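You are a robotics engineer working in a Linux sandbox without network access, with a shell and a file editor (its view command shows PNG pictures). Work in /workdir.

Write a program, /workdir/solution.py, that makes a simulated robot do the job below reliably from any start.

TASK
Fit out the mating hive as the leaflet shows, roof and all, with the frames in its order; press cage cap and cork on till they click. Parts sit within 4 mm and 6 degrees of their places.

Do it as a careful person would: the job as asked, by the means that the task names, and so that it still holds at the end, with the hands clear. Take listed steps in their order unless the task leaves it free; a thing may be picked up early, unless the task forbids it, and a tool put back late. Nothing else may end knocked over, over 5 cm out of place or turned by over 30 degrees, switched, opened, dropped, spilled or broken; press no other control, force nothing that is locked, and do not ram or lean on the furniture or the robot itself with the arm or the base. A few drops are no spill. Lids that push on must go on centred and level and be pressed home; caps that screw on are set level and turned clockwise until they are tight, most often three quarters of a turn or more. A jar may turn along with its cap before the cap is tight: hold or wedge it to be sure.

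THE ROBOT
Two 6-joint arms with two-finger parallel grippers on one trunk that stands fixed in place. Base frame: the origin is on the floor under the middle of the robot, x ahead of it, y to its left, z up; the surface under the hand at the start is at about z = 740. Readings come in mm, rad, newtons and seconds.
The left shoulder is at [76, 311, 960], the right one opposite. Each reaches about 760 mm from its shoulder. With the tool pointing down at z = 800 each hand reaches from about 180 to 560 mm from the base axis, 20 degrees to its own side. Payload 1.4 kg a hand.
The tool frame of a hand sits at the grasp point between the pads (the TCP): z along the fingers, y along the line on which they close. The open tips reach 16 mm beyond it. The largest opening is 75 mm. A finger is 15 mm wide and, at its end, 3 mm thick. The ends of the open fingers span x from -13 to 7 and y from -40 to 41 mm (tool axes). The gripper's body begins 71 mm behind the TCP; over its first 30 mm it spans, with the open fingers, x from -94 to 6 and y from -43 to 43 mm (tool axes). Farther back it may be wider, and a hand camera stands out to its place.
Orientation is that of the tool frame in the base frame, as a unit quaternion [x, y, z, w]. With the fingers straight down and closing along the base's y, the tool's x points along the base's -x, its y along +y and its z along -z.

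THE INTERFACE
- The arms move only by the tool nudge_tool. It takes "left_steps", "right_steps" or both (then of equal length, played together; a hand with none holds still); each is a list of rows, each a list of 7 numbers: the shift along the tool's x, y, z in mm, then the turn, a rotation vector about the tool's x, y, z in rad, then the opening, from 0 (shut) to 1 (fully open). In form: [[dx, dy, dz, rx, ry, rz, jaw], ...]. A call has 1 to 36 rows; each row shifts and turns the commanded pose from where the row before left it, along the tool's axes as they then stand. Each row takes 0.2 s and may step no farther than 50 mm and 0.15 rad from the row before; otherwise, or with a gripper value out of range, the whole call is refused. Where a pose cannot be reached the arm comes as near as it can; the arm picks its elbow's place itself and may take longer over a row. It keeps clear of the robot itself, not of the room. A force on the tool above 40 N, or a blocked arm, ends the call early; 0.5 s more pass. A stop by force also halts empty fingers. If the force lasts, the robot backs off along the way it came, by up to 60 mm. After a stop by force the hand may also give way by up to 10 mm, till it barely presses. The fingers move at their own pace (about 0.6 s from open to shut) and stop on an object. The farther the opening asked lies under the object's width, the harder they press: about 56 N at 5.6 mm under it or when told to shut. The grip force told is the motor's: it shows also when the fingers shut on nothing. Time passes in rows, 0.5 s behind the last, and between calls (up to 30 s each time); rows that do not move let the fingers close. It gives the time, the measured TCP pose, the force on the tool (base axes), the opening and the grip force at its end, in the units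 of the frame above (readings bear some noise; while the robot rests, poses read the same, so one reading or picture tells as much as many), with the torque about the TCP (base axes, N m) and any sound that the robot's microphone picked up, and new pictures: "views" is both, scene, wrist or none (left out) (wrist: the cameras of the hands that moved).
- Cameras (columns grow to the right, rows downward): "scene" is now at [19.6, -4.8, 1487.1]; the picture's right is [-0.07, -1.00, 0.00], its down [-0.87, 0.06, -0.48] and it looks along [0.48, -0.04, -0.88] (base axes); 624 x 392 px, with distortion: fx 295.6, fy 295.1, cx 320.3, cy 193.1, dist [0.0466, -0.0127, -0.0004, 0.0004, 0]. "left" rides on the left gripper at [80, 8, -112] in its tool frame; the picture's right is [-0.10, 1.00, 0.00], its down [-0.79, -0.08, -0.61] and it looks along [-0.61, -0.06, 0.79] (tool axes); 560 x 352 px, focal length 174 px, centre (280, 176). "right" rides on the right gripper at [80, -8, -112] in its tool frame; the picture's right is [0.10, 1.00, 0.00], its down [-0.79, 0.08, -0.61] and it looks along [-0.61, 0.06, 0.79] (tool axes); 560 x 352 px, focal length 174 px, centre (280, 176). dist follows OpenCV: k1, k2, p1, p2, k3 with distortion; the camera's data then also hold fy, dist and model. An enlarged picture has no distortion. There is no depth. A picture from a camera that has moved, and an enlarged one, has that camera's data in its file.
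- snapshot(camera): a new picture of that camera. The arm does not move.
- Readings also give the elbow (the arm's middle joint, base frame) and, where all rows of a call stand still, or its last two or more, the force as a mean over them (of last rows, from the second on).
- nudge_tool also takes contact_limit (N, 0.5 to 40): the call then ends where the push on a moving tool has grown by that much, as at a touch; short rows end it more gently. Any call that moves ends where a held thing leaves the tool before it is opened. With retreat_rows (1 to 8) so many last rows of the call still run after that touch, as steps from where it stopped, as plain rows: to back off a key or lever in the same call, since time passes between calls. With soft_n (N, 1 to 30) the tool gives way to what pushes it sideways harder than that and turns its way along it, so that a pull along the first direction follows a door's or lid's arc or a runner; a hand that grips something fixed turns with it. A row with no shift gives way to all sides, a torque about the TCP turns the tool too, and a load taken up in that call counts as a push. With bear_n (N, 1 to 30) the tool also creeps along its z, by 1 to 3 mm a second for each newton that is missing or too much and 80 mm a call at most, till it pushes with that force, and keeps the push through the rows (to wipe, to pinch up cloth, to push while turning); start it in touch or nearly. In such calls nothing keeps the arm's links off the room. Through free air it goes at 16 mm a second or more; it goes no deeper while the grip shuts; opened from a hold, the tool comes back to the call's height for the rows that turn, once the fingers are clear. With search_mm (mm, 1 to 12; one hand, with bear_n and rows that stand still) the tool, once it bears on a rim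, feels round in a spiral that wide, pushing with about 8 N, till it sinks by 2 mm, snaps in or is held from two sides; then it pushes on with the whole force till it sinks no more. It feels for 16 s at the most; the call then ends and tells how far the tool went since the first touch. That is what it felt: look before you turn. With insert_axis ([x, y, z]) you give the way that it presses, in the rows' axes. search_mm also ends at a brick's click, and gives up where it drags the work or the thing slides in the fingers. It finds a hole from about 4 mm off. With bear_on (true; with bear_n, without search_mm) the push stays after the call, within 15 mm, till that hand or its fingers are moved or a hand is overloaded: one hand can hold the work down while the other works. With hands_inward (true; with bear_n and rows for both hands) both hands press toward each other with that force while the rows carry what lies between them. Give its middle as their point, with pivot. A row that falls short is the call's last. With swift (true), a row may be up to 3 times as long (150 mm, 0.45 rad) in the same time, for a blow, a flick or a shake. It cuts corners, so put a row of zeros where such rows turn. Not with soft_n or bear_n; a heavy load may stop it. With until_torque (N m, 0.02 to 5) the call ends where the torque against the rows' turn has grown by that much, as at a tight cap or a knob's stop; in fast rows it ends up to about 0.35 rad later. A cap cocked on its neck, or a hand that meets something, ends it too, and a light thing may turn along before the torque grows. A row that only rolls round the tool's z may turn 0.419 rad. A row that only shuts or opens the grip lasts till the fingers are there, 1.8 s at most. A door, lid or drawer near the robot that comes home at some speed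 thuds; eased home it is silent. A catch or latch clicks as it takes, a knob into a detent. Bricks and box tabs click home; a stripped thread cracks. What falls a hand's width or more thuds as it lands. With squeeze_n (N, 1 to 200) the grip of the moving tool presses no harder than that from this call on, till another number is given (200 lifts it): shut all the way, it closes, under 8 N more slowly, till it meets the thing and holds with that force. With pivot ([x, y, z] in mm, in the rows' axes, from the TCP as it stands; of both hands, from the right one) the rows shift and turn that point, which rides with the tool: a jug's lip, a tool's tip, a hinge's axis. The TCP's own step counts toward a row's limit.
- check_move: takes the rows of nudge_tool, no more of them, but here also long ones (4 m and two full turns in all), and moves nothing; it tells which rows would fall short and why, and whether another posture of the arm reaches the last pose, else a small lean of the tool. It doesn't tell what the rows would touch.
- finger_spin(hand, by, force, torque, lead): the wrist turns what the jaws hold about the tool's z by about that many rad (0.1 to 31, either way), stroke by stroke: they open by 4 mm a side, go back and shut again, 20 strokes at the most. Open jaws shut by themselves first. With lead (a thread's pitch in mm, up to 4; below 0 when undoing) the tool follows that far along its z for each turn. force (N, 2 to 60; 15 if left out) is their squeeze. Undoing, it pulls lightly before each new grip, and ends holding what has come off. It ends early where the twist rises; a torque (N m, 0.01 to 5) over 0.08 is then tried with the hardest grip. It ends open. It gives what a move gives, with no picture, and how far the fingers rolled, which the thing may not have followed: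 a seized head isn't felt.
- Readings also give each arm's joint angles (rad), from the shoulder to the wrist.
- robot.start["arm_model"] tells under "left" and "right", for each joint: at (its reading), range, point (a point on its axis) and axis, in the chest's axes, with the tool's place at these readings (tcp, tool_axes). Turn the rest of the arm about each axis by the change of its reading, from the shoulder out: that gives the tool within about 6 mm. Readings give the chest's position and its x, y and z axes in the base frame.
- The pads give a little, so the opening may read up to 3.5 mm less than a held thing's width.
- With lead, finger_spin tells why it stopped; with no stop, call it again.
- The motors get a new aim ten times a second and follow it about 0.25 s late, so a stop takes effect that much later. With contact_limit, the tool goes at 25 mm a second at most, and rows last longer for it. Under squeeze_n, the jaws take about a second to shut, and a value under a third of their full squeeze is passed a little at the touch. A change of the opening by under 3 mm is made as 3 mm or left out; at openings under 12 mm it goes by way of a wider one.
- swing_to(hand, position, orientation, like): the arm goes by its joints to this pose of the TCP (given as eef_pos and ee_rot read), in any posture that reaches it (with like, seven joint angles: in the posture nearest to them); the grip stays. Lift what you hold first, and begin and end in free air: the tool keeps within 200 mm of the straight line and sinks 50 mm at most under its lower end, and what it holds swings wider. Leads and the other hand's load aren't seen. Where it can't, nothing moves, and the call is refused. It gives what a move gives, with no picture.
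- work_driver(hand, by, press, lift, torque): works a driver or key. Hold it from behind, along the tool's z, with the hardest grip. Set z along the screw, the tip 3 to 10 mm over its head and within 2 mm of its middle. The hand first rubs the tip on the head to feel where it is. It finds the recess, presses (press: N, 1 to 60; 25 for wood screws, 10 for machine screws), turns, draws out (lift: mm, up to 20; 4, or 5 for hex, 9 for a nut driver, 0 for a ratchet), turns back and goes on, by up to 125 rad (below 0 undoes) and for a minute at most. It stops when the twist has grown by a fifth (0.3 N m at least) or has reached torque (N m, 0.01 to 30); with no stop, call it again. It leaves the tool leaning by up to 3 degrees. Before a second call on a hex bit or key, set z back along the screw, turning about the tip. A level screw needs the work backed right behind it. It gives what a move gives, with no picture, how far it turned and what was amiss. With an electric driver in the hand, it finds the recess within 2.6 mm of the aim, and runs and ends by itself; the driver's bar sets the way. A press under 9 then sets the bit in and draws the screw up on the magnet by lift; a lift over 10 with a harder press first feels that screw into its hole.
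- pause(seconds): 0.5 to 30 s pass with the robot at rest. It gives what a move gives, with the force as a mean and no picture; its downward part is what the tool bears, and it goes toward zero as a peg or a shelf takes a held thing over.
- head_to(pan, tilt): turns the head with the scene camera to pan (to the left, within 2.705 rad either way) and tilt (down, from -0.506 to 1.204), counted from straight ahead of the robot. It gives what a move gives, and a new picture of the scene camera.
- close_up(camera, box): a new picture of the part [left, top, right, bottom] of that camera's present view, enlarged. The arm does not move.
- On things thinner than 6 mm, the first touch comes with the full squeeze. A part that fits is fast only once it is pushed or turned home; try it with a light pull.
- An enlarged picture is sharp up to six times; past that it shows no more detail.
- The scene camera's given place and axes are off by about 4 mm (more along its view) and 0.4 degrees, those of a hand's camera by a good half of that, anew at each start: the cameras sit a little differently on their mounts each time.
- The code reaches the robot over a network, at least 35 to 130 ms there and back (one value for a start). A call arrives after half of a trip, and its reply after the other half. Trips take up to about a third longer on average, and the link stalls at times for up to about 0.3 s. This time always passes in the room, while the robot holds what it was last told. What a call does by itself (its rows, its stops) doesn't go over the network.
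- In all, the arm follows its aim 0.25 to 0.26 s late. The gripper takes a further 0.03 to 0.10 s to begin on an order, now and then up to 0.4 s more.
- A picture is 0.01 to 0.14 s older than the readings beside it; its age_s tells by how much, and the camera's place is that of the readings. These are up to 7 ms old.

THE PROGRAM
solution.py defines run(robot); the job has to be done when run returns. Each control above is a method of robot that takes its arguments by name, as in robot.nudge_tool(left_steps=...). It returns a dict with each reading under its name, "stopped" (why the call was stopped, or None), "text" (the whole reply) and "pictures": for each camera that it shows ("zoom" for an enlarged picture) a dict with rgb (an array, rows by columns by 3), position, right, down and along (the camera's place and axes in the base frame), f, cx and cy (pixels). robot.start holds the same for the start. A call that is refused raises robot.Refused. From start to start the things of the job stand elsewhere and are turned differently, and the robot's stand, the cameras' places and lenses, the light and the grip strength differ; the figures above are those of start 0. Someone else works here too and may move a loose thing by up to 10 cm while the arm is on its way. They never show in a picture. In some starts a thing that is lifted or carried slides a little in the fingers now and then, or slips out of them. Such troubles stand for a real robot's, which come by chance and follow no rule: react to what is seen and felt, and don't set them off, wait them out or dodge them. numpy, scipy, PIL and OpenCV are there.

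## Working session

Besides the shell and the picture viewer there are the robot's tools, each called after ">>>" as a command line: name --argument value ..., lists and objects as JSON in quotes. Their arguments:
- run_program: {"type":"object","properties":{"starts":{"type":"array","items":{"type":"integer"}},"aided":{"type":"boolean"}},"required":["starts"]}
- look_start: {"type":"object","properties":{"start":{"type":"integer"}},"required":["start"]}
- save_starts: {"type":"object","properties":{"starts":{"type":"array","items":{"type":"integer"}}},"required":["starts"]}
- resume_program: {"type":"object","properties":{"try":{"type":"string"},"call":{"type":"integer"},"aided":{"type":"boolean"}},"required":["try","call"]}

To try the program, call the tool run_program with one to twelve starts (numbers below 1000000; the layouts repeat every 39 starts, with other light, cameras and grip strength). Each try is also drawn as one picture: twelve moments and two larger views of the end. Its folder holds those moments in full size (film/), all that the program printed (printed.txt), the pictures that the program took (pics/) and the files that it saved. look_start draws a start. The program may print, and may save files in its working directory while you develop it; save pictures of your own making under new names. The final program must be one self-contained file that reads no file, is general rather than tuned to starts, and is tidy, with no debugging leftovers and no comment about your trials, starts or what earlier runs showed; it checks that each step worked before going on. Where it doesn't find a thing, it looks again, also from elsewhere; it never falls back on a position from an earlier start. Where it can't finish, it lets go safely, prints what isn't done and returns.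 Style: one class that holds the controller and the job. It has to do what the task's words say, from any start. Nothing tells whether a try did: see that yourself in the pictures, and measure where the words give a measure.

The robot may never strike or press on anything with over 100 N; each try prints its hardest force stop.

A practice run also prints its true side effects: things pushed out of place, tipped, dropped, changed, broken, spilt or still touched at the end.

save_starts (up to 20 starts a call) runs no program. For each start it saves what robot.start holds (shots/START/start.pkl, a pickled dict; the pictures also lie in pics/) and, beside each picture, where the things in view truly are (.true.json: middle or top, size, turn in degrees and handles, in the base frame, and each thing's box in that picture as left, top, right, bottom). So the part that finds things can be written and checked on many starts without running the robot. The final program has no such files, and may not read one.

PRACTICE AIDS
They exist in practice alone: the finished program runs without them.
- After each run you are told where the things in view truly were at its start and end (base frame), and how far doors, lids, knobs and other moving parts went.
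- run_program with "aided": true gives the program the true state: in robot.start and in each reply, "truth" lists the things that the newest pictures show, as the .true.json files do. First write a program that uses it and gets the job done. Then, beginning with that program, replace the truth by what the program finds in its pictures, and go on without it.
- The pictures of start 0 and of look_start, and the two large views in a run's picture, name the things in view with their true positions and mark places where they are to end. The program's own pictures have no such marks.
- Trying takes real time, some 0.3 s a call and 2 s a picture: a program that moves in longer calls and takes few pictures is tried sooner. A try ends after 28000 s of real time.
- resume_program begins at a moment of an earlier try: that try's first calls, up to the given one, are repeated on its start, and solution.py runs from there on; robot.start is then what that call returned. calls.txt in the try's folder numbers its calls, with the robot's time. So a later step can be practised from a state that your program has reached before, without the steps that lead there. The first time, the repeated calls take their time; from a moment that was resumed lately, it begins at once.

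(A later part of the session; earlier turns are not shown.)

```bash
cd /workdir && cat src/62_slide.py; cat src/73_survey.py
```

```text
# ---------------------------------------------------------------- sliding things over the table

RUBS = {"box": 6.0, "roof": 2.5}  # the force (N) that it takes
BEARING = 6.0  # the force (N) with which the fingers bear on a thing to draw it along
PUSHER = np.concatenate([np.linspace(tip, root, 12) for tip, root in (  # balls that stand for the shut fingers
    ((3, 0, 13, 3), (-1, 0, -21, 9)), ((-3, 0, 13, 3), (-20, 0, -21, 12)), ((-9, 0, 7, 4), (-39, 0, -21, 9)))])
STRIDE, STRIDES_A_STAGE, STAGES = 2.5, 8, 6
FINGER_ERRORS = pose([(0, 0, 0), (2, 2, -3), (-2, -2, 1)])
SHOVABLE = ("guard", "landing board", "roof", "crown board")


def wrench_at(points, forces):
    return np.concatenate(np.broadcast_arrays(forces, np.cross(points, forces)), -1)


def drag_loads(kind, poses, points):
    """The wrench (base axes) that a hand must give at each of some points to slide a thing through poses."""
    feet = carry(poses, SHAPES[kind].hull)
    rubs = RUBS[kind] * unit(np.gradient(feet, axis=0)) * [1, 1, 0]
    twisting = np.cross(feet - points[:, None], rubs).mean(1) * Z
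    return wrench_at(points, rubs.mean(1)) + np.c_[0 * twisting, twisting]


def choose_stroke(kind, route, obstacles):
    """The hold that takes a thing farthest along a route; None if there is none."""
    grasps = grasps_of(kind)
    for count in np.unique(np.ceil(len(route) * np.array([0.1, 0.2, 0.3, 0.4, 0.5, 0.65, 0.8, 1])).astype(int).clip(2))[::-1]:
        way = route[:count]
        hold = best_hold(grasps, way, obstacles, rough_costs(grasps, [way[::-1]])[0])
        if hold:
            return hold
    return None


def touch(form, at, tools):
    """Where the shut fingers come nearest to a thing: the gap, the point, and the direction in which they would press."""
    each, balls = np.arange(len(tools)), carry(tools, PUSHER[:, :3])
    local = np.float32((balls - at[..., None, :3, 3]) @ at[..., :3, :3])[:, :, None]
    toward = (local.clip(*np.float32([form.middles - form.halves, form.middles + form.halves])) - local).reshape(len(tools), -1, 3)
    apart = np.sqrt(np.einsum("nkj,nkj->nk", toward, toward)) - np.repeat(PUSHER[:, 3], len(form.pieces))
    nearest = np.nan_to_num(apart).argmin(1)
    toward = (at[..., :3, :3] @ toward[each, nearest, :, None])[..., 0]
    return apart[each, nearest], balls[each, nearest // len(form.pieces)] + toward, unit(toward)


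def shoved(thing, tools, directions):
    """The poses of a thing at each stage of level strokes against its side; NaN once the fingers ride over or under it."""
    form, at, poses = thing.shape, np.tile(thing.at, (len(tools), 1, 1)), []
    gyration = 0.55 * np.linalg.norm(form.half[:2] if thing.at[2, 2] > 0.9 else form.half)
    for stride in range(1, STAGES * STRIDES_A_STAGE + 1):
        gap, point, normal = touch(form, at, pose(stride * STRIDE * directions) @ tools)
        middle = carry(at, form.middle)
        lever = np.cross(Z, point - middle) / gyration
        sticking = directions - lever * ((lever * directions).sum(1) / (1 + (lever ** 2).sum(1)))[:, None]
        facing, wanted = (np.arctan2(v[:, 1], v[:, 0]) for v in (normal, sticking))
        angle = facing + wrap(wanted - facing).clip(-0.4, 0.4)
        force = np.c_[np.cos(angle), np.sin(angle), 0 * angle]
        twist = 0.7 * (lever * force).sum(1)
        amount = (-gap).clip(0) / ((force + lever * twist[:, None]) * normal).sum(1).clip(0.2)
        amount[(gap < 0) & ((normal[:, 2] < -0.55) | (normal[:, 2] > 0.25))] = np.nan
        at = pose(middle + amount[:, None] * force, np.outer(np.nan_to_num(amount * twist / gyration), Z)) @ pose(-middle) @ at
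        poses.append(at)
    return np.array(poses[STRIDES_A_STAGE - 1::STRIDES_A_STAGE])


def lowered(thing, tools):
    """Tool poses moved down till the shut fingers meet a thing."""
    for _ in range(8):
        tools = pose(np.outer(touch(thing.shape, thing.at, tools)[0].clip(max=20), -Z)) @ tools
    return tools


def drawn(thing, tools, directions):
    """The poses of a thing at each stage of strokes that bear on it; NaN where the fingers would slip or tip it."""
    gap, point, normal = touch(thing.shape, thing.at, lowered(thing, pose(5 * Z) @ tools))
    corners = corners_of(thing)
    feet = corners[corners[:, 2] < TABLE + 4, None, :2] + list(product((-6, 6), repeat=2))
    footing = ConvexHull(feet.reshape(-1, 2)).equations
    force = 0.6 * directions - Z
    holds = (gap < 1) & ((unit(force) * normal).sum(1) > 0.85) & (normal[:, 2] < -0.6)
    for foot in (point, point + (point[:, 2:] - TABLE) * force):
        holds &= (foot[:, :2] @ footing[:, :2].T + footing[:, 2]).max(1) < 0
    lengths = STRIDE * STRIDES_A_STAGE * np.arange(1, STAGES + 1)
    return pose(np.multiply.outer(lengths, np.where(holds[:, None], directions, np.nan))) @ thing.at


def strokes_on(thing, hand, bearing, obstacles, dice):
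    """Random level strokes of the shut fingers on a thing or against it, with the poses that it may take on each."""
    corners, count = corners_of(thing), 30000
    tips = dice.uniform(corners.min(0) + [-20, -20, 4], corners.max(0) + [20, 20, 8], (count, 3))
    azimuths = np.arctan2(*(tips - shoulder(hand)).T[1::-1]) + dice.uniform(-0.7, 0.7, count)
    tools = (pose(tips) @ spin(Z, azimuths) @ spin(Y, np.pi - dice.uniform(0, 70 * DEG, count))
             @ spin(Z, dice.uniform(-1.8, 1.8, count)) @ pose(-14.5 * Z))
    tools = tools[(solve(hand, tools)[1] > 0.05) & (np.abs(gaps(carry_balls(tools, PUSHER), [thing]).min(1) - 9) < 3)][:3000]
    if bearing and len(tools):
        tools = lowered(thing, tools)
    balls = carry_balls(pose(6 * Z * bearing) @ tools[:, None] @ BACKING, hand_balls(hand, 0))
    clear = np.minimum(gaps(balls, [*obstacles, thing], 6.0).min((1, 2)) - 1, over_table(balls[:, 0]) - 6 * bearing)
    tools = np.repeat(tools[clear > 2][:300], 4, axis=0)
    if not len(tools):
        return []
    directions = carry(spin(Z, dice.uniform(0, 2 * np.pi, len(tools))), X)
    outcomes = np.array([(drawn if bearing else shoved)(thing, tools @ error, directions) for error in FINGER_ERRORS])
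    return [Record(hand=hand, bearing=bearing, tool=tools[k], shift=STRIDE * STRIDES_A_STAGE * (stage + 1) * directions[k],
                   poses=outcomes[:, :stage + 1, k])
            for stage, k in zip(*np.nonzero(np.abs(outcomes - thing.at).max((-1, -2)).min(0) > 0.05))]


def choose_shove(thing, useful, obstacles, dice):
    """A stroke of the shut fingers that brings a thing nearer to where it can be taken; None if no stroke helps.

    useful tells for each hand which grasps count.
    """
    grasps, some = grasps_of(thing.kind), [np.flatnonzero(row)[::row.sum() // 110 + 1] for row in useful]

    def graspable(poses, heeded=()):
        best = -np.inf
        for hand, numbers in zip(HANDS, some):
            tools = poses[..., None, :, :] @ grasps.tools[numbers]
            margin = 100 * solve(hand, tools)[1].clip(max=0.25)
            if heeded:
                balls = carry_balls(tools, hand_balls(hand, grasps.widths[numbers] + 9))
                margin = np.minimum(margin, np.minimum(gaps(balls, heeded).min(-1), off_robot(balls) - 10) / 2 + 15)
            best = np.maximum(best, margin.max(-1, initial=-np.inf))
        return best

    def price(stroke):
        return np.linalg.norm(stroke.shift) / 20 + 3 * (not stroke.bearing)

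    kinds = [True] + [False] * (thing.kind in SHOVABLE) if corners_of(thing)[:, 2].min() < TABLE + 3 else []
    strokes = [stroke for hand, bearing in product(HANDS, kinds) for stroke in strokes_on(thing, hand, bearing, obstacles, dice)]
    if not strokes:
        return None
    hopes = graspable(np.array([stroke.poses[:, -1] for stroke in strokes])).mean(1) - list(map(price, strokes))
    room = gaps(carry_balls(thing.at, filling(thing.kind)), obstacles).min().clip(max=5) - 1
    best, least, trials = None, graspable(thing.at, obstacles) + 0.5, 0
    for number in np.argsort(-hopes):
        stroke = strokes[number]
        if hopes[number] < least or trials > 500:
            break
        stroke.way = pose(np.outer(np.linspace(0, 1, 6), stroke.shift)) @ stroke.tool
        q, reach = solve(stroke.hand, stroke.way)
        if reach.min() < 0.04 or gaps(carry_balls(stroke.poses, filling(thing.kind)), obstacles).min() < room:
            continue
        balls = np.concatenate([*carry_balls(np.r_[stroke.way, stroke.way[-1] @ BACKING], hand_balls(stroke.hand, 0)),
                                *arm_balls(stroke.hand, q)[:, 4:]])
        if min(gaps(balls, obstacles, 8.0).min(), off_robot(balls) - 10) > 6:
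            merit, trials = graspable(stroke.poses[:, -1], obstacles).mean() - price(stroke), trials + 1
            best, least = (stroke, merit) if merit > least else (best, least)
    return best


def lanes_of(thing, found):
    """Bodies that stand for the room which some moves of a thing, or a stroke on it, take up."""
    if isinstance(found, list):
        return [body("hand", way[k] @ move.tool) for move in found for way in (move.leave, move.join) for k in (0, -1)]
    return [body(thing.kind, at) for at in found.poses[0]] + [body("hand", at) for at in found.way[::-2]]


# ---------------------------------------------------------------- where the box should stand

CLEARING = {"roof": 40, "crown board": 25, "guard": 12, "landing board": 8, "cage": 7, "feeder": 6, "float": 5, "cap": 4, "cork": 4}


def turned_about(thing):
    """Ways of a thing as it lies, were it turned all round at a handy place."""
    level = pose(middle_of(thing) * [-1, -1, 0]) @ thing.at
    return pose((400, 300, 0), np.outer(np.arange(12) * 30 * DEG, Z))[:, None] @ np.array([level, level])


def needs_of(things):
    """For each part still to be fitted: its way in the box's axes, the grasps that suit it, and what it costs to get them."""
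    needs, fitted = [], {"box": body("box", pose())}
    for part in STEPS:
        thing, way, grasps = things.get(part.name), fitted[part.base].at @ part.way, grasps_of(part.kind)
        if thing and not thing.base:
            farther = np.linalg.norm([middle_of(thing) - shoulder(hand) for hand in HANDS], axis=1)
            handover = np.where(farther > farther.min(), np.inf if np.linalg.norm(thing.shape.half) > 120 else 14, 0)
            pickable = np.isfinite(rough_costs(grasps, turned_about(body(part.kind, rests_of(part.kind)[0])))).any((0, 1))
            costs = np.minimum(rough_costs(grasps, [pose(upward(0, 30)) @ thing.at])[0],
                               np.where(pickable, handover[:, None] + 8 + grasps.costs, np.inf))
            costs = np.repeat(costs.reshape(2, -1, grasps.alike).min(2), grasps.alike, axis=1)
            some = np.flatnonzero(np.isfinite(costs).any(0))
            margins = gaps(carry_balls(way[0] @ grasps.tools[some], hand_balls("left", grasps.widths[some] + 9)),
                           fitted.values()).min(1)
            costs[:, some] += crowding(margins)
            some = np.random.default_rng(0).permutation(some[margins > 1])[:200]
            needs.append(Record(way=way, priors=costs[:, some], fitted=list(fitted.values()), grasps=Record(
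                tools=grasps.tools[some], widths=grasps.widths[some], costs=grasps.costs[some])))
        fitted[part.name] = body(part.kind, fitted[part.base].at @ part.seat)
    return needs


def floor_gaps(kind, poses, thing):
    """How far a thing stands from the floor that another one would cover in some poses."""
    middle, half = SHAPES[kind].middle[:2], SHAPES[kind].half[:2]
    balls = carry_balls(thing.at, filling(thing.kind))
    balls = balls[balls[:, 2] < TABLE + 150]
    outside = np.abs(carry(inverse(poses), balls[:, :3])[..., :2] - middle) - half
    return (np.linalg.norm(outside.clip(0), axis=-1) + outside.max(-1).clip(max=0) - balls[:, 3]).min(-1, initial=np.inf)


def smoothed(route):
    """A route with its corners rounded off."""
    fine = np.concatenate([route[:1]] + [between(a, b, np.array([0.5, 1])) for a, b in zip(route, route[1:])])
    return np.array([fine[0], *[between(a, b, 0.5) for a, b in zip(fine, fine[2:])], fine[-1]])


def choose_stand(things, ground, kept_clear=()):
    """A route for the box to where its parts can be fitted best, and the things in its way."""
    box = things["box"]
    others = [thing for thing in things.values() if thing is not box and not thing.base]
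    sweepers = [box] + [thing for thing in things.values() if thing.kind == "landing board" and thing.base]
    offsets = np.stack(np.meshgrid(np.arange(-9, 5), np.arange(-6, 7), np.arange(30), indexing="ij"), -1)
    numbers = np.arange(offsets[..., 0].size).reshape(offsets.shape[:3])
    offsets, start = offsets.reshape(-1, 3), numbers[9, 6, 0]
    poses = pose(box.at[:3, 3] + offsets * [20, 20, 0], np.outer(heading(box.at) + 12 * DEG * offsets[:, 2], Z))
    apart = np.min([[floor_gaps(own.kind, poses @ inverse(box.at) @ own.at, thing) for thing in others] for own in sweepers], axis=0)
    blocked = apart < np.minimum(apart[:, [start]] - 1, 7)
    prices = np.array([CLEARING.get(thing.kind, 1000) for thing in others])
    feet = carry(poses, box.shape.hull)
    too_near = (off_table(feet, ground) > -10) | (feet[..., 0].min(1) < 225)
    links = []
    for shift in product((-1, 0, 1), repeat=3):
        ends = np.roll(numbers, shift, (0, 1, 2)).ravel()
        lengths = 0.01 + 0.3 * np.linalg.norm(shift) + prices @ (blocked[:, ends] & ~blocked) + 1000 * too_near[ends]
        links.append(np.c_[lengths, numbers.ravel(), ends][np.abs(offsets[ends] - offsets)[:, :2].max(1) < 2])
    lengths, *pairs = np.concatenate(links).T
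    totals, before = dijkstra(csr_matrix((lengths, np.array(pairs, int))), indices=start, return_predecessors=True)
    totals += 4 * (totals > 0) + 500 * np.any([floor_gaps("box", poses, lane) < 5 for lane in kept_clear], axis=0)
    if not all(things[part.name].base for part in STEPS[:2]):
        totals += prices.clip(max=60) @ np.array([floor_gaps("apron", poses, thing) < 0 for thing in others])
    nodes, needs = np.flatnonzero((totals < totals.min() + 100) & (offsets.sum(1) % 2 == 0)), needs_of(things)
    hopeless = 15 if kept_clear else 150

    def rough(need, nodes):
        return (rough_costs(need.grasps, poses[nodes, None] @ need.way) + need.priors).min((1, 2), initial=np.inf).clip(max=hopeless)

    for need in needs:
        totals[nodes] += rough(need, nodes)
        nodes = nodes[totals[nodes] < totals[nodes].min() + 40]
    lasting, best, least = [thing for thing in others if CLEARING.get(thing.kind, 1000) > 20], start, np.inf
    for node in sorted(nodes, key=totals.__getitem__)[:80]:
        for need in needs:
            if totals[node] < least and need.way[0, 2, 3] < 60 and need.way[0, 1, 3] < -60:
                hive = [body(thing.kind, poses[node] @ thing.at) for thing in need.fitted]
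                hold = best_hold(need.grasps, poses[node] @ need.way, lasting + hive, need.priors)
                totals[node] += min(hold.cost if hold else np.inf, hopeless) - rough(need, [node])[0]
        if totals[node] < least:
            best, least = node, totals[node]
    route = [best]
    while route[0] != start:
        route.insert(0, before[route[0]])
    return Record(route=poses[route], blockers=[thing for thing, hit in zip(others, blocked[:, route].any(1)) if hit])




    # ------------------------------------------------------------ surveying

    def overview(self):
        """Views of the whole table from the head: a sharp one, stitched from enlarged parts, and a wide one."""
        for arm in self.arms.values():
            self.park(arm)
        if self.head:
            picture = self.order("snapshot", camera="scene")["pictures"]["scene"]
        else:
            picture = self.order("head_to", pan=0, tilt=0.95)["pictures"]["scene"]
        wide = view_of(picture, self.head.at if self.head else camera_pose(picture), self.blind_balls())
        pixels = project(wide, OVERVIEW)[0].clip(0, wide.size)
        tile = np.ceil((np.ptp(pixels, axis=0) / [24, 10]).max()) * np.array([8, 5])
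        first = (pixels.min(0) + pixels.max(0) - tile * [3, 2]).clip(0, 2 * (wide.size - tile * [3, 2])) // 2
        tiles = [self.order("close_up", camera="scene", box=np.r_[corner, corner + tile].astype(int).tolist())["pictures"]["zoom"]
                 for corner in first + tile * list(product(range(3), range(2)))]
        sharp = view_of(stitch(tiles), wide.at, wide.blind)
        sharp.table = wide.table = balance(sharp, TABLE_TONE)
        self.head = wide
        return sharp, wide

    def align(self, view):
        """Fits the head's pose and the things to each other; their sizes tell how the head stands to the table."""
        wanted = [thing for thing in self.things.values() if thing.kind != "leaflet" and not thing.base]
        play = [(self.riders(thing), on_table(thing, 15, 3 * DEG)[1]) for thing in wanted]
        play.append(([view], freedoms(view.at, [3, 3, 5, 0.4 * DEG, 0.4 * DEG, 0.4 * DEG])))
        fit([view], list(self.things.values()), wanted, play, (2, 2, 2))
        self.head.at = view.at

    def seek(self, names, views, least, attitudes=rests_of):
        """Searches views for missing things and keeps those that earn some credit, best first; gives the doubtful finds.

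        A lost thing may lie in any of its attitudes near where it was last.
        """
        finds = {name: find(views, self.obstacles(), KINDS[name]) for name in names if name not in self.things}
        for part in (part for part in STEPS if part.name in finds.keys() & self.lost.keys() and part.base in self.things):
            seat = self.things[part.base].at @ part.seat
            if np.linalg.norm((seat - self.lost[part.name].at)[:2, 3]) < 80:
                finds[part.name] = best_of([finds[part.name], tried(views, self.obstacles(), part.kind, seat, on_table, 2 * DEG)])
        for name in finds.keys() & self.lost.keys():
            if not finds[name] or credit(finds[name].proof) < SURE:
                finds[name] = best_of([finds[name], search(views, self.obstacles(), KINDS[name], attitudes(KINDS[name]),
                                                           self.lost[name].at[:2, 3], (170, 170), fallen=True)])
        doubtful = []
        for name, thing in sorted(((n, t) for n, t in finds.items() if t), key=lambda entry: -credit(entry[1].proof)):
            if credit(thing.proof) > least and fits_in(thing.kind, thing.at, self.obstacles(), 6):
                thing.name, self.things[name] = name, thing
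                self.lost.pop(name, None)
            else:
                thing.name = name
                doubtful.append(thing)
        return doubtful

    def peek(self, points, needs, arms):
        """Looks from the best of some hands at the neediest points; gives a wide view and an enlarged one."""
        arm = self.face(points, needs, arms)
        if not arm.calibrated:
            self.look(arm)
        wide = self.look(arm).views[0]
        gains = needs * sharpness(wide, self.obstacles(), points)
        centre = points[np.argmax((np.linalg.norm(points[:, None] - points, axis=2) < 100) @ gains)]
        return [wide, self.hand_view(arm, around(pose(centre), 110))]

    def recheck(self, view):
        """Follows the loose things that have slid, and forgets those that should show but don't."""
        for thing in self.obstacles():
            if thing.base or thing.kind == "leaflet" or proof([view], self.obstacles(), thing).share < 0.5:
                continue
            before = thing.at
            result = fit([view], self.obstacles(), [thing], [(self.riders(thing), on_table(thing, 4, 2 * DEG)[1])])
            if support(result, thing) < 0.3:
                self.shift(thing, before)
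            if thing.kind in ("box", *CLEARING) and credit(proof([view], self.obstacles(), thing)) < FAIR:
                if self.refind(thing, [view], 125) < 0.15 and thing.kind != "box":
                    self.forget(thing)

    def worth_a_look(self, unseen, doubtful, uncalibrated):
        """Points that the next look should show, and how much each is needed."""
        marks = [(thing.at[:3, 3] + 1.02 * (corner - thing.at[:3, 3]), 0.3 * uncalibrated)
                 for thing in self.obstacles() for corner in corners_of(thing)[:8]]
        marks += [(corners_of(thing).max(0) * Z + middle_of(thing) * [1, 1, 0], 60 * credit(thing.proof)) for thing in doubtful]
        spots = np.c_[TABLE_SPOTS, heights_at(TABLE_SPOTS, self.obstacles()) + 10]
        needs = (spots[:, 2] < TABLE + 15) * (0.1 if self.lost else 1.0)
        for heap in self.lost.values():
            needs += 3 * np.exp(-((TABLE_SPOTS - heap.at[:2, 3]) ** 2).sum(1) / 120 ** 2)
        return np.array([*spots, *(point for point, _ in marks)]), np.r_[needs * unseen, [need for _, need in marks]]

    def survey(self):
        """Looks over the table, from the head and then from the hands, till every part is found."""
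        sharp, wide = self.overview()
        self.recheck(sharp)
        views, unseen, first = [sharp], np.ones(len(TABLE_SPOTS)), self.ground is None
        for turn in range(9):
            doubtful = self.seek(list(self.lost), views, SURE + 0.1 * (not turn) - 0.03 * turn, leanings if turn % 3 == 2 else rests_of)
            for name in LARGE:
                if name not in self.lost and (name != "feeder" or "rack" in self.things) and (first or name in PARTS):
                    doubtful += self.seek([name], views + [wide] * (name == "leaflet"), FAIR - 0.02 * turn)
            if first and not turn:
                self.align(sharp)
            doubtful += self.seek([name for name in SMALL if name not in self.lost], views, SURE - 0.025 * turn)
            missing = [name for name in (KINDS if first and turn < 4 else PARTS) if name not in self.things]
            uncalibrated = [arm for arm in self.arms.values() if not arm.calibrated]
            if not missing and not uncalibrated:
                self.ground = find_table(wide) if first else self.ground
                return True
            for thing in doubtful if turn > 1 else ():
                if thing.name in SMALL and (first or thing.name not in self.lost):
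                    self.lost[thing.name] = body("heap", pose((*middle_of(thing)[:2], TABLE)))
            points, needs = self.worth_a_look(unseen, doubtful, bool(uncalibrated))
            if not turn:
                unseen *= 1 - 0.9 * sharpness(sharp, self.obstacles(), points[:len(unseen)])
                points, needs = self.worth_a_look(unseen, doubtful, bool(uncalibrated))
            views[1:] = self.peek(points, needs, uncalibrated or self.arms.values())
            unseen *= 1 - 0.9 * sharpness(views[-1], self.obstacles(), points[:len(unseen)])
        raise RuntimeError("nothing is seen of the " + ", ".join(missing))
```

```bash
cd /workdir && cat dev/hooks.py; cat tools/mock.py; cat tools/ev.sh tools/lg.sh; nproc; free -g
```

```text
import pickle, time, traceback, json
np.set_printoptions(precision=1,suppress=True,linewidth=200)
KIND={'hive box':'box','mouse guard':'guard','frame feeder':'feeder','feeder float':'float','queen cage':'cage','cage cap':'cap','feed cork':'cork','hive roof':'roof','frame rack':'rack'}
def dd(A,B): return np.r_[B[:3,3]-A[:3,3],turn_of(B@inverse(A))/DEG]
def V(v,p=1): return '['+' '.join(('%.*f'%(p,x)).replace('-0.0','0').replace('.0','') if p else '%d'%round(x) for x in v)+']'
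class Dev(HiveFitter):
    def __init__(s,robot):
        s.f=open('log.txt','w'); s.log=[]; s.t=0; s.n=0; s.truth=[]; s.t0=time.time(); s.looks=[]; s.np=0; s.alltruth={}
        super().__init__(robot)
    def say(s,*a): print('%d|%.0f'%(s.n,s.t),*a,file=s.f,flush=True)
    def state(s):
        return dict(things={n:(t.kind,t.at,t.base) for n,t in s.things.items()},ground=s.ground,lost=dict(s.lost),clicked=set(s.clicked),head=s.head and Record(**{**vars(s.head),'image':None}),
            arms={h:{**vars(a),'held':a.held and a.held.name,'lens':None,'origin':a.origin} for h,a in s.arms.items()},n=s.n,t=s.t)
    def restore(s,S):
        s.things={n:Record(**{**vars(body(k,at,n)),'base':b}) for n,(k,at,b) in S['things'].items()}; s.ground,s.clicked,s.head,s.n,s.lost=S['ground'],S['clicked'],S['head'],S['n'],S.get('lost',{})
        for h,a in S['arms'].items(): vars(s.arms[h]).update({**a,'lens':s.arms[h].lens,'held':a['held'] and s.things[a['held']]})
    def order(s,control,**k):
        s.n+=1
        try: r=super().order(control,**k)
        except RuntimeError: s.n-=1; raise
        s.t=r.get('time_s',s.t); s.reply=r
        extra=[l for l in r.get('text','').split('\n') if l and not l.startswith(('time_s','left_','right_','chest','head pan','left joints','right joints','stops so far'))]
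        if r.get('stopped') or (extra and control not in('snapshot','close_up','head_to')): s.say('   !',control,r.get('stopped'),extra)
        if r.get('truth') is not None and r.get('pictures'):
            s.truth=[t for t in s.truth or [] if k.get('camera')=='scene' and all(t['name']!=u['name'] for u in r['truth'])]*(s.log[-1][1] in('snapshot','close_up') if s.log else 0)+r['truth']
            for t in s.truth: s.alltruth[t['name']+(str(np.round(np.array(t['centre'])/15)) if t['name']=='brood frame' else '')]=t
        s.log.append((s.n,control,{h:(a.aim,a.q,a.opening,a.held and a.held.name,a.sag,a.slack,r.get(h+'_contact_force'),r.get(h+'_ft_torque')) for h,a in s.arms.items()},s.t))
        return r
    def force(s,arm): return V(s.reply.get(arm.hand+'_contact_force',[0]),0)
    def true_rel(s,thing,truth=None):
        "estimate minus truth of a thing's middle, relative to the box where it is seen"
        def T(th):
            c=[t for t in truth or s.truth or [] if KIND.get(t['name'],t['name'])==th.kind]
            return min(c,key=lambda t:np.linalg.norm(t['centre']-middle_of(th))) if c else None
        t=T(thing)
        if not t: return ''
        e=middle_of(thing)-t['centre']; b=s.things.get('box'); tb=b and T(b); out='err'+V(e); tilt=np.arccos(thing.at[2,2].clip(-1,1))/DEG
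        if t['tilt'] or tilt>2: out+=' tilt %s/%.0f'%(t['tilt'],tilt)
        if tb and thing is not b:
            eb=middle_of(b)-tb['centre']; loc=(np.array(t['centre'])-tb['centre'])@spin(Z,tb['yaw']*DEG)[:3,:3]+b.shape.middle-thing.shape.middle
            if np.linalg.norm(loc[:2])<150: out='rel'+V((e-eb)@b.at[:3,:3])+out[out.index(']')+1:]+' TRUE%s y%.0f'%(V(loc),wrap((t['yaw']-tb['yaw'])*DEG)/DEG)
        return out
    def interpret(s,views,carrier=None,unsure=None,loose=False,guesses=()):
        pre=s.state(); r=super().interpret(views,carrier,unsure,loose,guesses)
        s.looks.append(dict(n=s.n,hand=carrier and carrier.hand,pre=pre,post=s.state(),unsure=unsure and unsure.name,loose=loose,guesses=guesses,views=[Record(**{**vars(v),'image':None}) for v in r.views],truth=s.truth))
        if not carrier: s.say('  head %.2f %s %.2f %s'%(support(r),unsure.name[:5],support(r,unsure),s.true_rel(unsure)))
        return r
    def look(s,arm,focus=None,with_head=False,**k):
        e0=tool_of(arm); g0=arm.grip if arm.held else None; s.truth=[]
        r=super().look(arm,focus,with_head,**k); ch=[t for t in [arm.held,k.get('unsure')] if t]
        s.say('  look',arm.hand[0],V(dd(e0,tool_of(arm))[:3]),'' if g0 is None else 'grip'+V(dd(pose(),inverse(arm.grip)@g0),0),'%.2f'%support(r),' ; '.join('%s %.2f %s'%(t.name[:5],support(r,t),s.true_rel(t)) for t in ch))
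        return r
    def settle(s,arm,goal,point,weights,within,tries=5):
        m0=correction(arm,goal,point,weights)[0]; n=s.n; super().settle(arm,goal,point,weights,within,tries)
        if s.n>n: s.say('  settle %.1f>%.1f/%d'%(m0,correction(arm,goal,point,weights)[0],s.n-n))
    def pinch(s,thing,move):
        s.say('PINCH',thing.name,move.hand,'cost %.1f'%move.cost,'open',V(move.openings,0),'tool',V(move.tool[:3,3],0),'z',V((thing.at@move.tool)[:3,2]*10,0),'at',V(middle_of(thing),0))
        try: return super().pinch(thing,move)
        finally: s.say('  opening',s.arms[move.hand].opening)
    def feed(s,arm,at,point,lag=5.5):
        ok=super().feed(arm,at,point,lag); s.say('  feed',ok,V(dd(at,arm.held.at)),s.force(arm)); return ok
    def press(s,arm,force,till):
        a=tool_of(arm); super().press(arm,force,till); s.say('  press',V(dd(a,tool_of(arm))),s.force(arm),s.heard)
    def drag(s,thing,route): s.say('DRAG',thing.name,V(dd(route[0],route[-1]),0)); super().drag(thing,route)
    def shove(s,thing,st): s.say('SHOVE',thing.name,st.hand,'bearing'*st.bearing,V(middle_of(body(thing.kind,st.poses[0,-1]))-middle_of(thing),0),V(dd(thing.at,st.poses[0,-1])[5:],0)); a=thing.at; m=middle_of(thing); super().shove(thing,st); s.say('  shoved',V(middle_of(thing)-m,0),V(dd(a,thing.at)[5:],0))
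    def move_to_stop(s,thing,m): s.say('STOP',thing.name,V(m.join[0,:3,3],0)); super().move_to_stop(thing,m)
    def refind(s,thing,views,reach): a=thing.at; c=super().refind(thing,views,reach); s.say('  refind',thing.name,'%.2f'%c,V(dd(a,thing.at),0),s.true_rel(thing)); return c
    def inspect(s,part,arm=None):
        ok=super().inspect(part,arm); sh,tu=off_seat(part.kind,s.things[part.name].at,s.things[part.base].at@part.seat); s.say('RESULT',part.name,ok,V(sh),V(tu/DEG)); return ok
    def seek(s,names,views,least,*a):
        had=set(s.things); d=super().seek(names,views,least,*a); T=list(s.alltruth.values())
        new=[t for n,t in s.things.items() if n not in had]
        if new or d: s.say('  seek',' ; '.join('%s%s %.2f %s'%('?'*any(t is o for o in d),t.name[:9],credit(t.proof),s.true_rel(t,T)) for t in new+d))
        return d
    def survey(s):
        s.say('SURVEY'); first=not s.head; ok=super().survey()
        if first: s.leaf()
        return ok
    def leaf(s):
        if 'leaflet' in s.things:
            p=s.order('close_up',camera='scene',box=box_around(s.head,corners_of(s.things['leaflet']),2,6))['pictures']['zoom']; cv2.imwrite('leaf.png',p['rgb'][...,::-1])
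    def persist(s,action):
        def logged():
            pickle.dump(s.state(),open('state%d.pkl'%s.n,'wb'))
            try: return action()
            except RuntimeError as e: s.say('TROUBLE',e); raise
        return super().persist(logged)
    def close(s):
        pickle.dump(dict(log=s.log,looks=s.looks),open('data.pkl','wb')); pickle.dump(s.alltruth,open('alltruth.pkl','wb')); s.say('real %.0f cpu %.0f'%(time.time()-s.t0,time.process_time()))
def main(robot,job):
    d=Dev(robot)
    try: job(d)
    except Exception: d.say(traceback.format_exc()); print('CRASH',traceback.format_exc()[-300:])
    finally: d.close()
"planning-only run of the whole job with ideal arms"
from data import *
import traceback
START=pickle.load(open('/workdir/shots/0/start.pkl','rb'))
GROUNDS=pickle.load(open('/workdir/dev/grounds.pkl','rb'))
class Fake: start=START
class Mock(HiveFitter):
    def __init__(s,k,verbose=False):
        W=layouts()[k]
        super().__init__(Fake); s.things=W; s.ground=GROUNDS[k]
        for a in s.arms.values(): a.q=a.aim=solve(a.hand,PARKING[a.hand])[0]; a.parked=True
        s.ev=[]; s.v=verbose; s.rows=0; s.nl=0; s.width=0; s.target=None
    def say(s,t):
        s.ev.append(t)
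        if s.v: print('  ',t,flush=True)
    def survey(s): return True
    def relax(s,arm): pass
    def drive(s,arm,path,speed,loads=None):
        P=paced(arm.hand,np.r_[[arm.q],path],speed); s.rows+=len(P)+4; T=forward(arm.hand,P)
        balls=np.concatenate([carry_balls(T,hand_balls(arm.hand,arm.opening)),arm_balls(arm.hand,P)[:,3:]],1)
        for o in s.obstacles(arm.held,s.target):
            g=gaps(balls,[o]).min()
            if g<-.5: s.say('HIT(%s %.0f)'%(o.name,g))
        if over_table(balls).min()<-2: s.say('HIT(table %.0f)'%over_table(balls).min())
        arm.q=arm.aim=P[-1]; arm.parked=False; arm.opening=arm.jaw if arm.jaw else arm.opening
        s.follow(arm,arm.grip)
    def settle(s,arm,goal,point,weights,within,tries=5):
        q,r=solve(arm.hand,goal)
        if r<0: s.say('UNREACH')
        arm.q=q; s.rows+=10
        if arm.held: arm.held.at=tool_of(arm)@arm.grip
    def set_jaws(s,arm,o): arm.jaw=min(o,75); arm.opening=arm.jaw or s.width-1; s.rows+=5
    def press(s,*a): s.heard='snap'; s.rows+=20
    def look(s,arm,*a,**k): s.nl+=1; return Record(borne={n:(1,100) for n in s.things},views=[])
    def pinch(s,thing,move): s.width=move.width; s.target=thing; return super().pinch(thing,move)
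    def drag(s,thing,route): s.say('drag(%s)'%thing.name[:5]); super().drag(thing,route)
    def shove(s,thing,st): s.say('%s(%s,%s%.0f,%.0f)'%('draw' if st.bearing else 'shove',thing.name[:5],st.hand[0],np.linalg.norm(st.shift),diff(thing.at,st.poses[0,-1])[5])); s.target=thing; s.arms[st.hand].opening=0; super().shove(thing,st)
    def move_to_stop(s,thing,m): s.say('stop(%s,%s%.0f)'%(thing.name[:5],m.hand[0],m.cost)); super().move_to_stop(thing,m)
    def insert(s,arm,part,way,gates,engaged):
        s.say('%s:%s%.0f'%(part.name[:3],arm.hand[0],arm.origin.cost)); super().insert(arm,part,way,gates,engaged); s.eng=engaged
    def look_over(s,parts): return True
    def feed(s,arm,at,point,lag=0): s.glide(arm,[at@inverse(arm.grip)],5); return True
    def inspect(s,part,arm=None):
        th=s.things[part.name]; seat=s.things[part.base].at@part.seat
        if part.name!='guard' or s.eng:
            c=seat@likenesses(part.kind); th.at=c[np.linalg.norm(turn_of(c@inverse(th.at)),axis=1).argmin()]
        return s.sits_right(part)
    def persist(s,action):
        for _ in range(20):
            try:
                if action(): return True
            except RuntimeError as e: s.say('FAIL(%s)'%e); return False
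        s.say('FAIL(loop)')
def failed(k):
    m=Mock(k,True)
    for n,(kind,at,base) in pickle.load(open('/tmp/f/%d.pkl'%k,'rb')).items(): m.things[n].at,m.things[n].base=at,base
    return m
if __name__=='__main__':
    import io,contextlib
    for k in map(int,sys.argv[1:]):
        t=time.time(); m=Mock(k,not os.environ.get('QUIET'))
        try:
            with contextlib.redirect_stdout(sys.stdout if m.v else io.StringIO()): m.run()
        except Exception: m.say(traceback.format_exc())
        if any('FAIL' in e for e in m.ev):
            from top import top
            os.makedirs('/tmp/f',exist_ok=True); pickle.dump({n:(t.kind,t.at,t.base) for n,t in m.things.items()},open('/tmp/f/%d.pkl'%k,'wb'))
            cv2.imwrite('/tmp/f/%d.png'%k,top(m.things.values(),k=.42,title='%d %s'%(k,m.ev[-1][:60])))
        print(k,'%.0fs sim%.0f looks%d'%(time.time()-t,m.rows*.2,m.nl),' '.join(m.ev),flush=True)
#!/bin/bash
# main events only
awk -F'|' -v a=${2:-0} -v b=${3:-99999} '$1+0>=a && $1+0<=b' runs/$1/log.txt | grep -E "TROUBLE|RESULT|DRAG|SHOVE|shoved|STOP|  ! |Error|real|refind" | sed -E 's/ +/ /g; s/; the commanded pose is now the measured one//g' | cut -c1-${W:-130}
#!/bin/bash
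# lg.sh run from to : condensed log between call numbers
awk -F'|' -v a=${2:-0} -v b=${3:-99999} '$1+0>=a && $1+0<=b' runs/$1/log.txt | grep -v "  seek" | sed -E 's/ ; box [0-9.]+ err.*//; s/ +/ /g; s/the commanded pose is now the measured one//g' | cut -c1-${W:-150}
2
               total        used        free      shared  buff/cache   available
Mem:               3           0           3           0           0           3
Swap:              0           0           0
```

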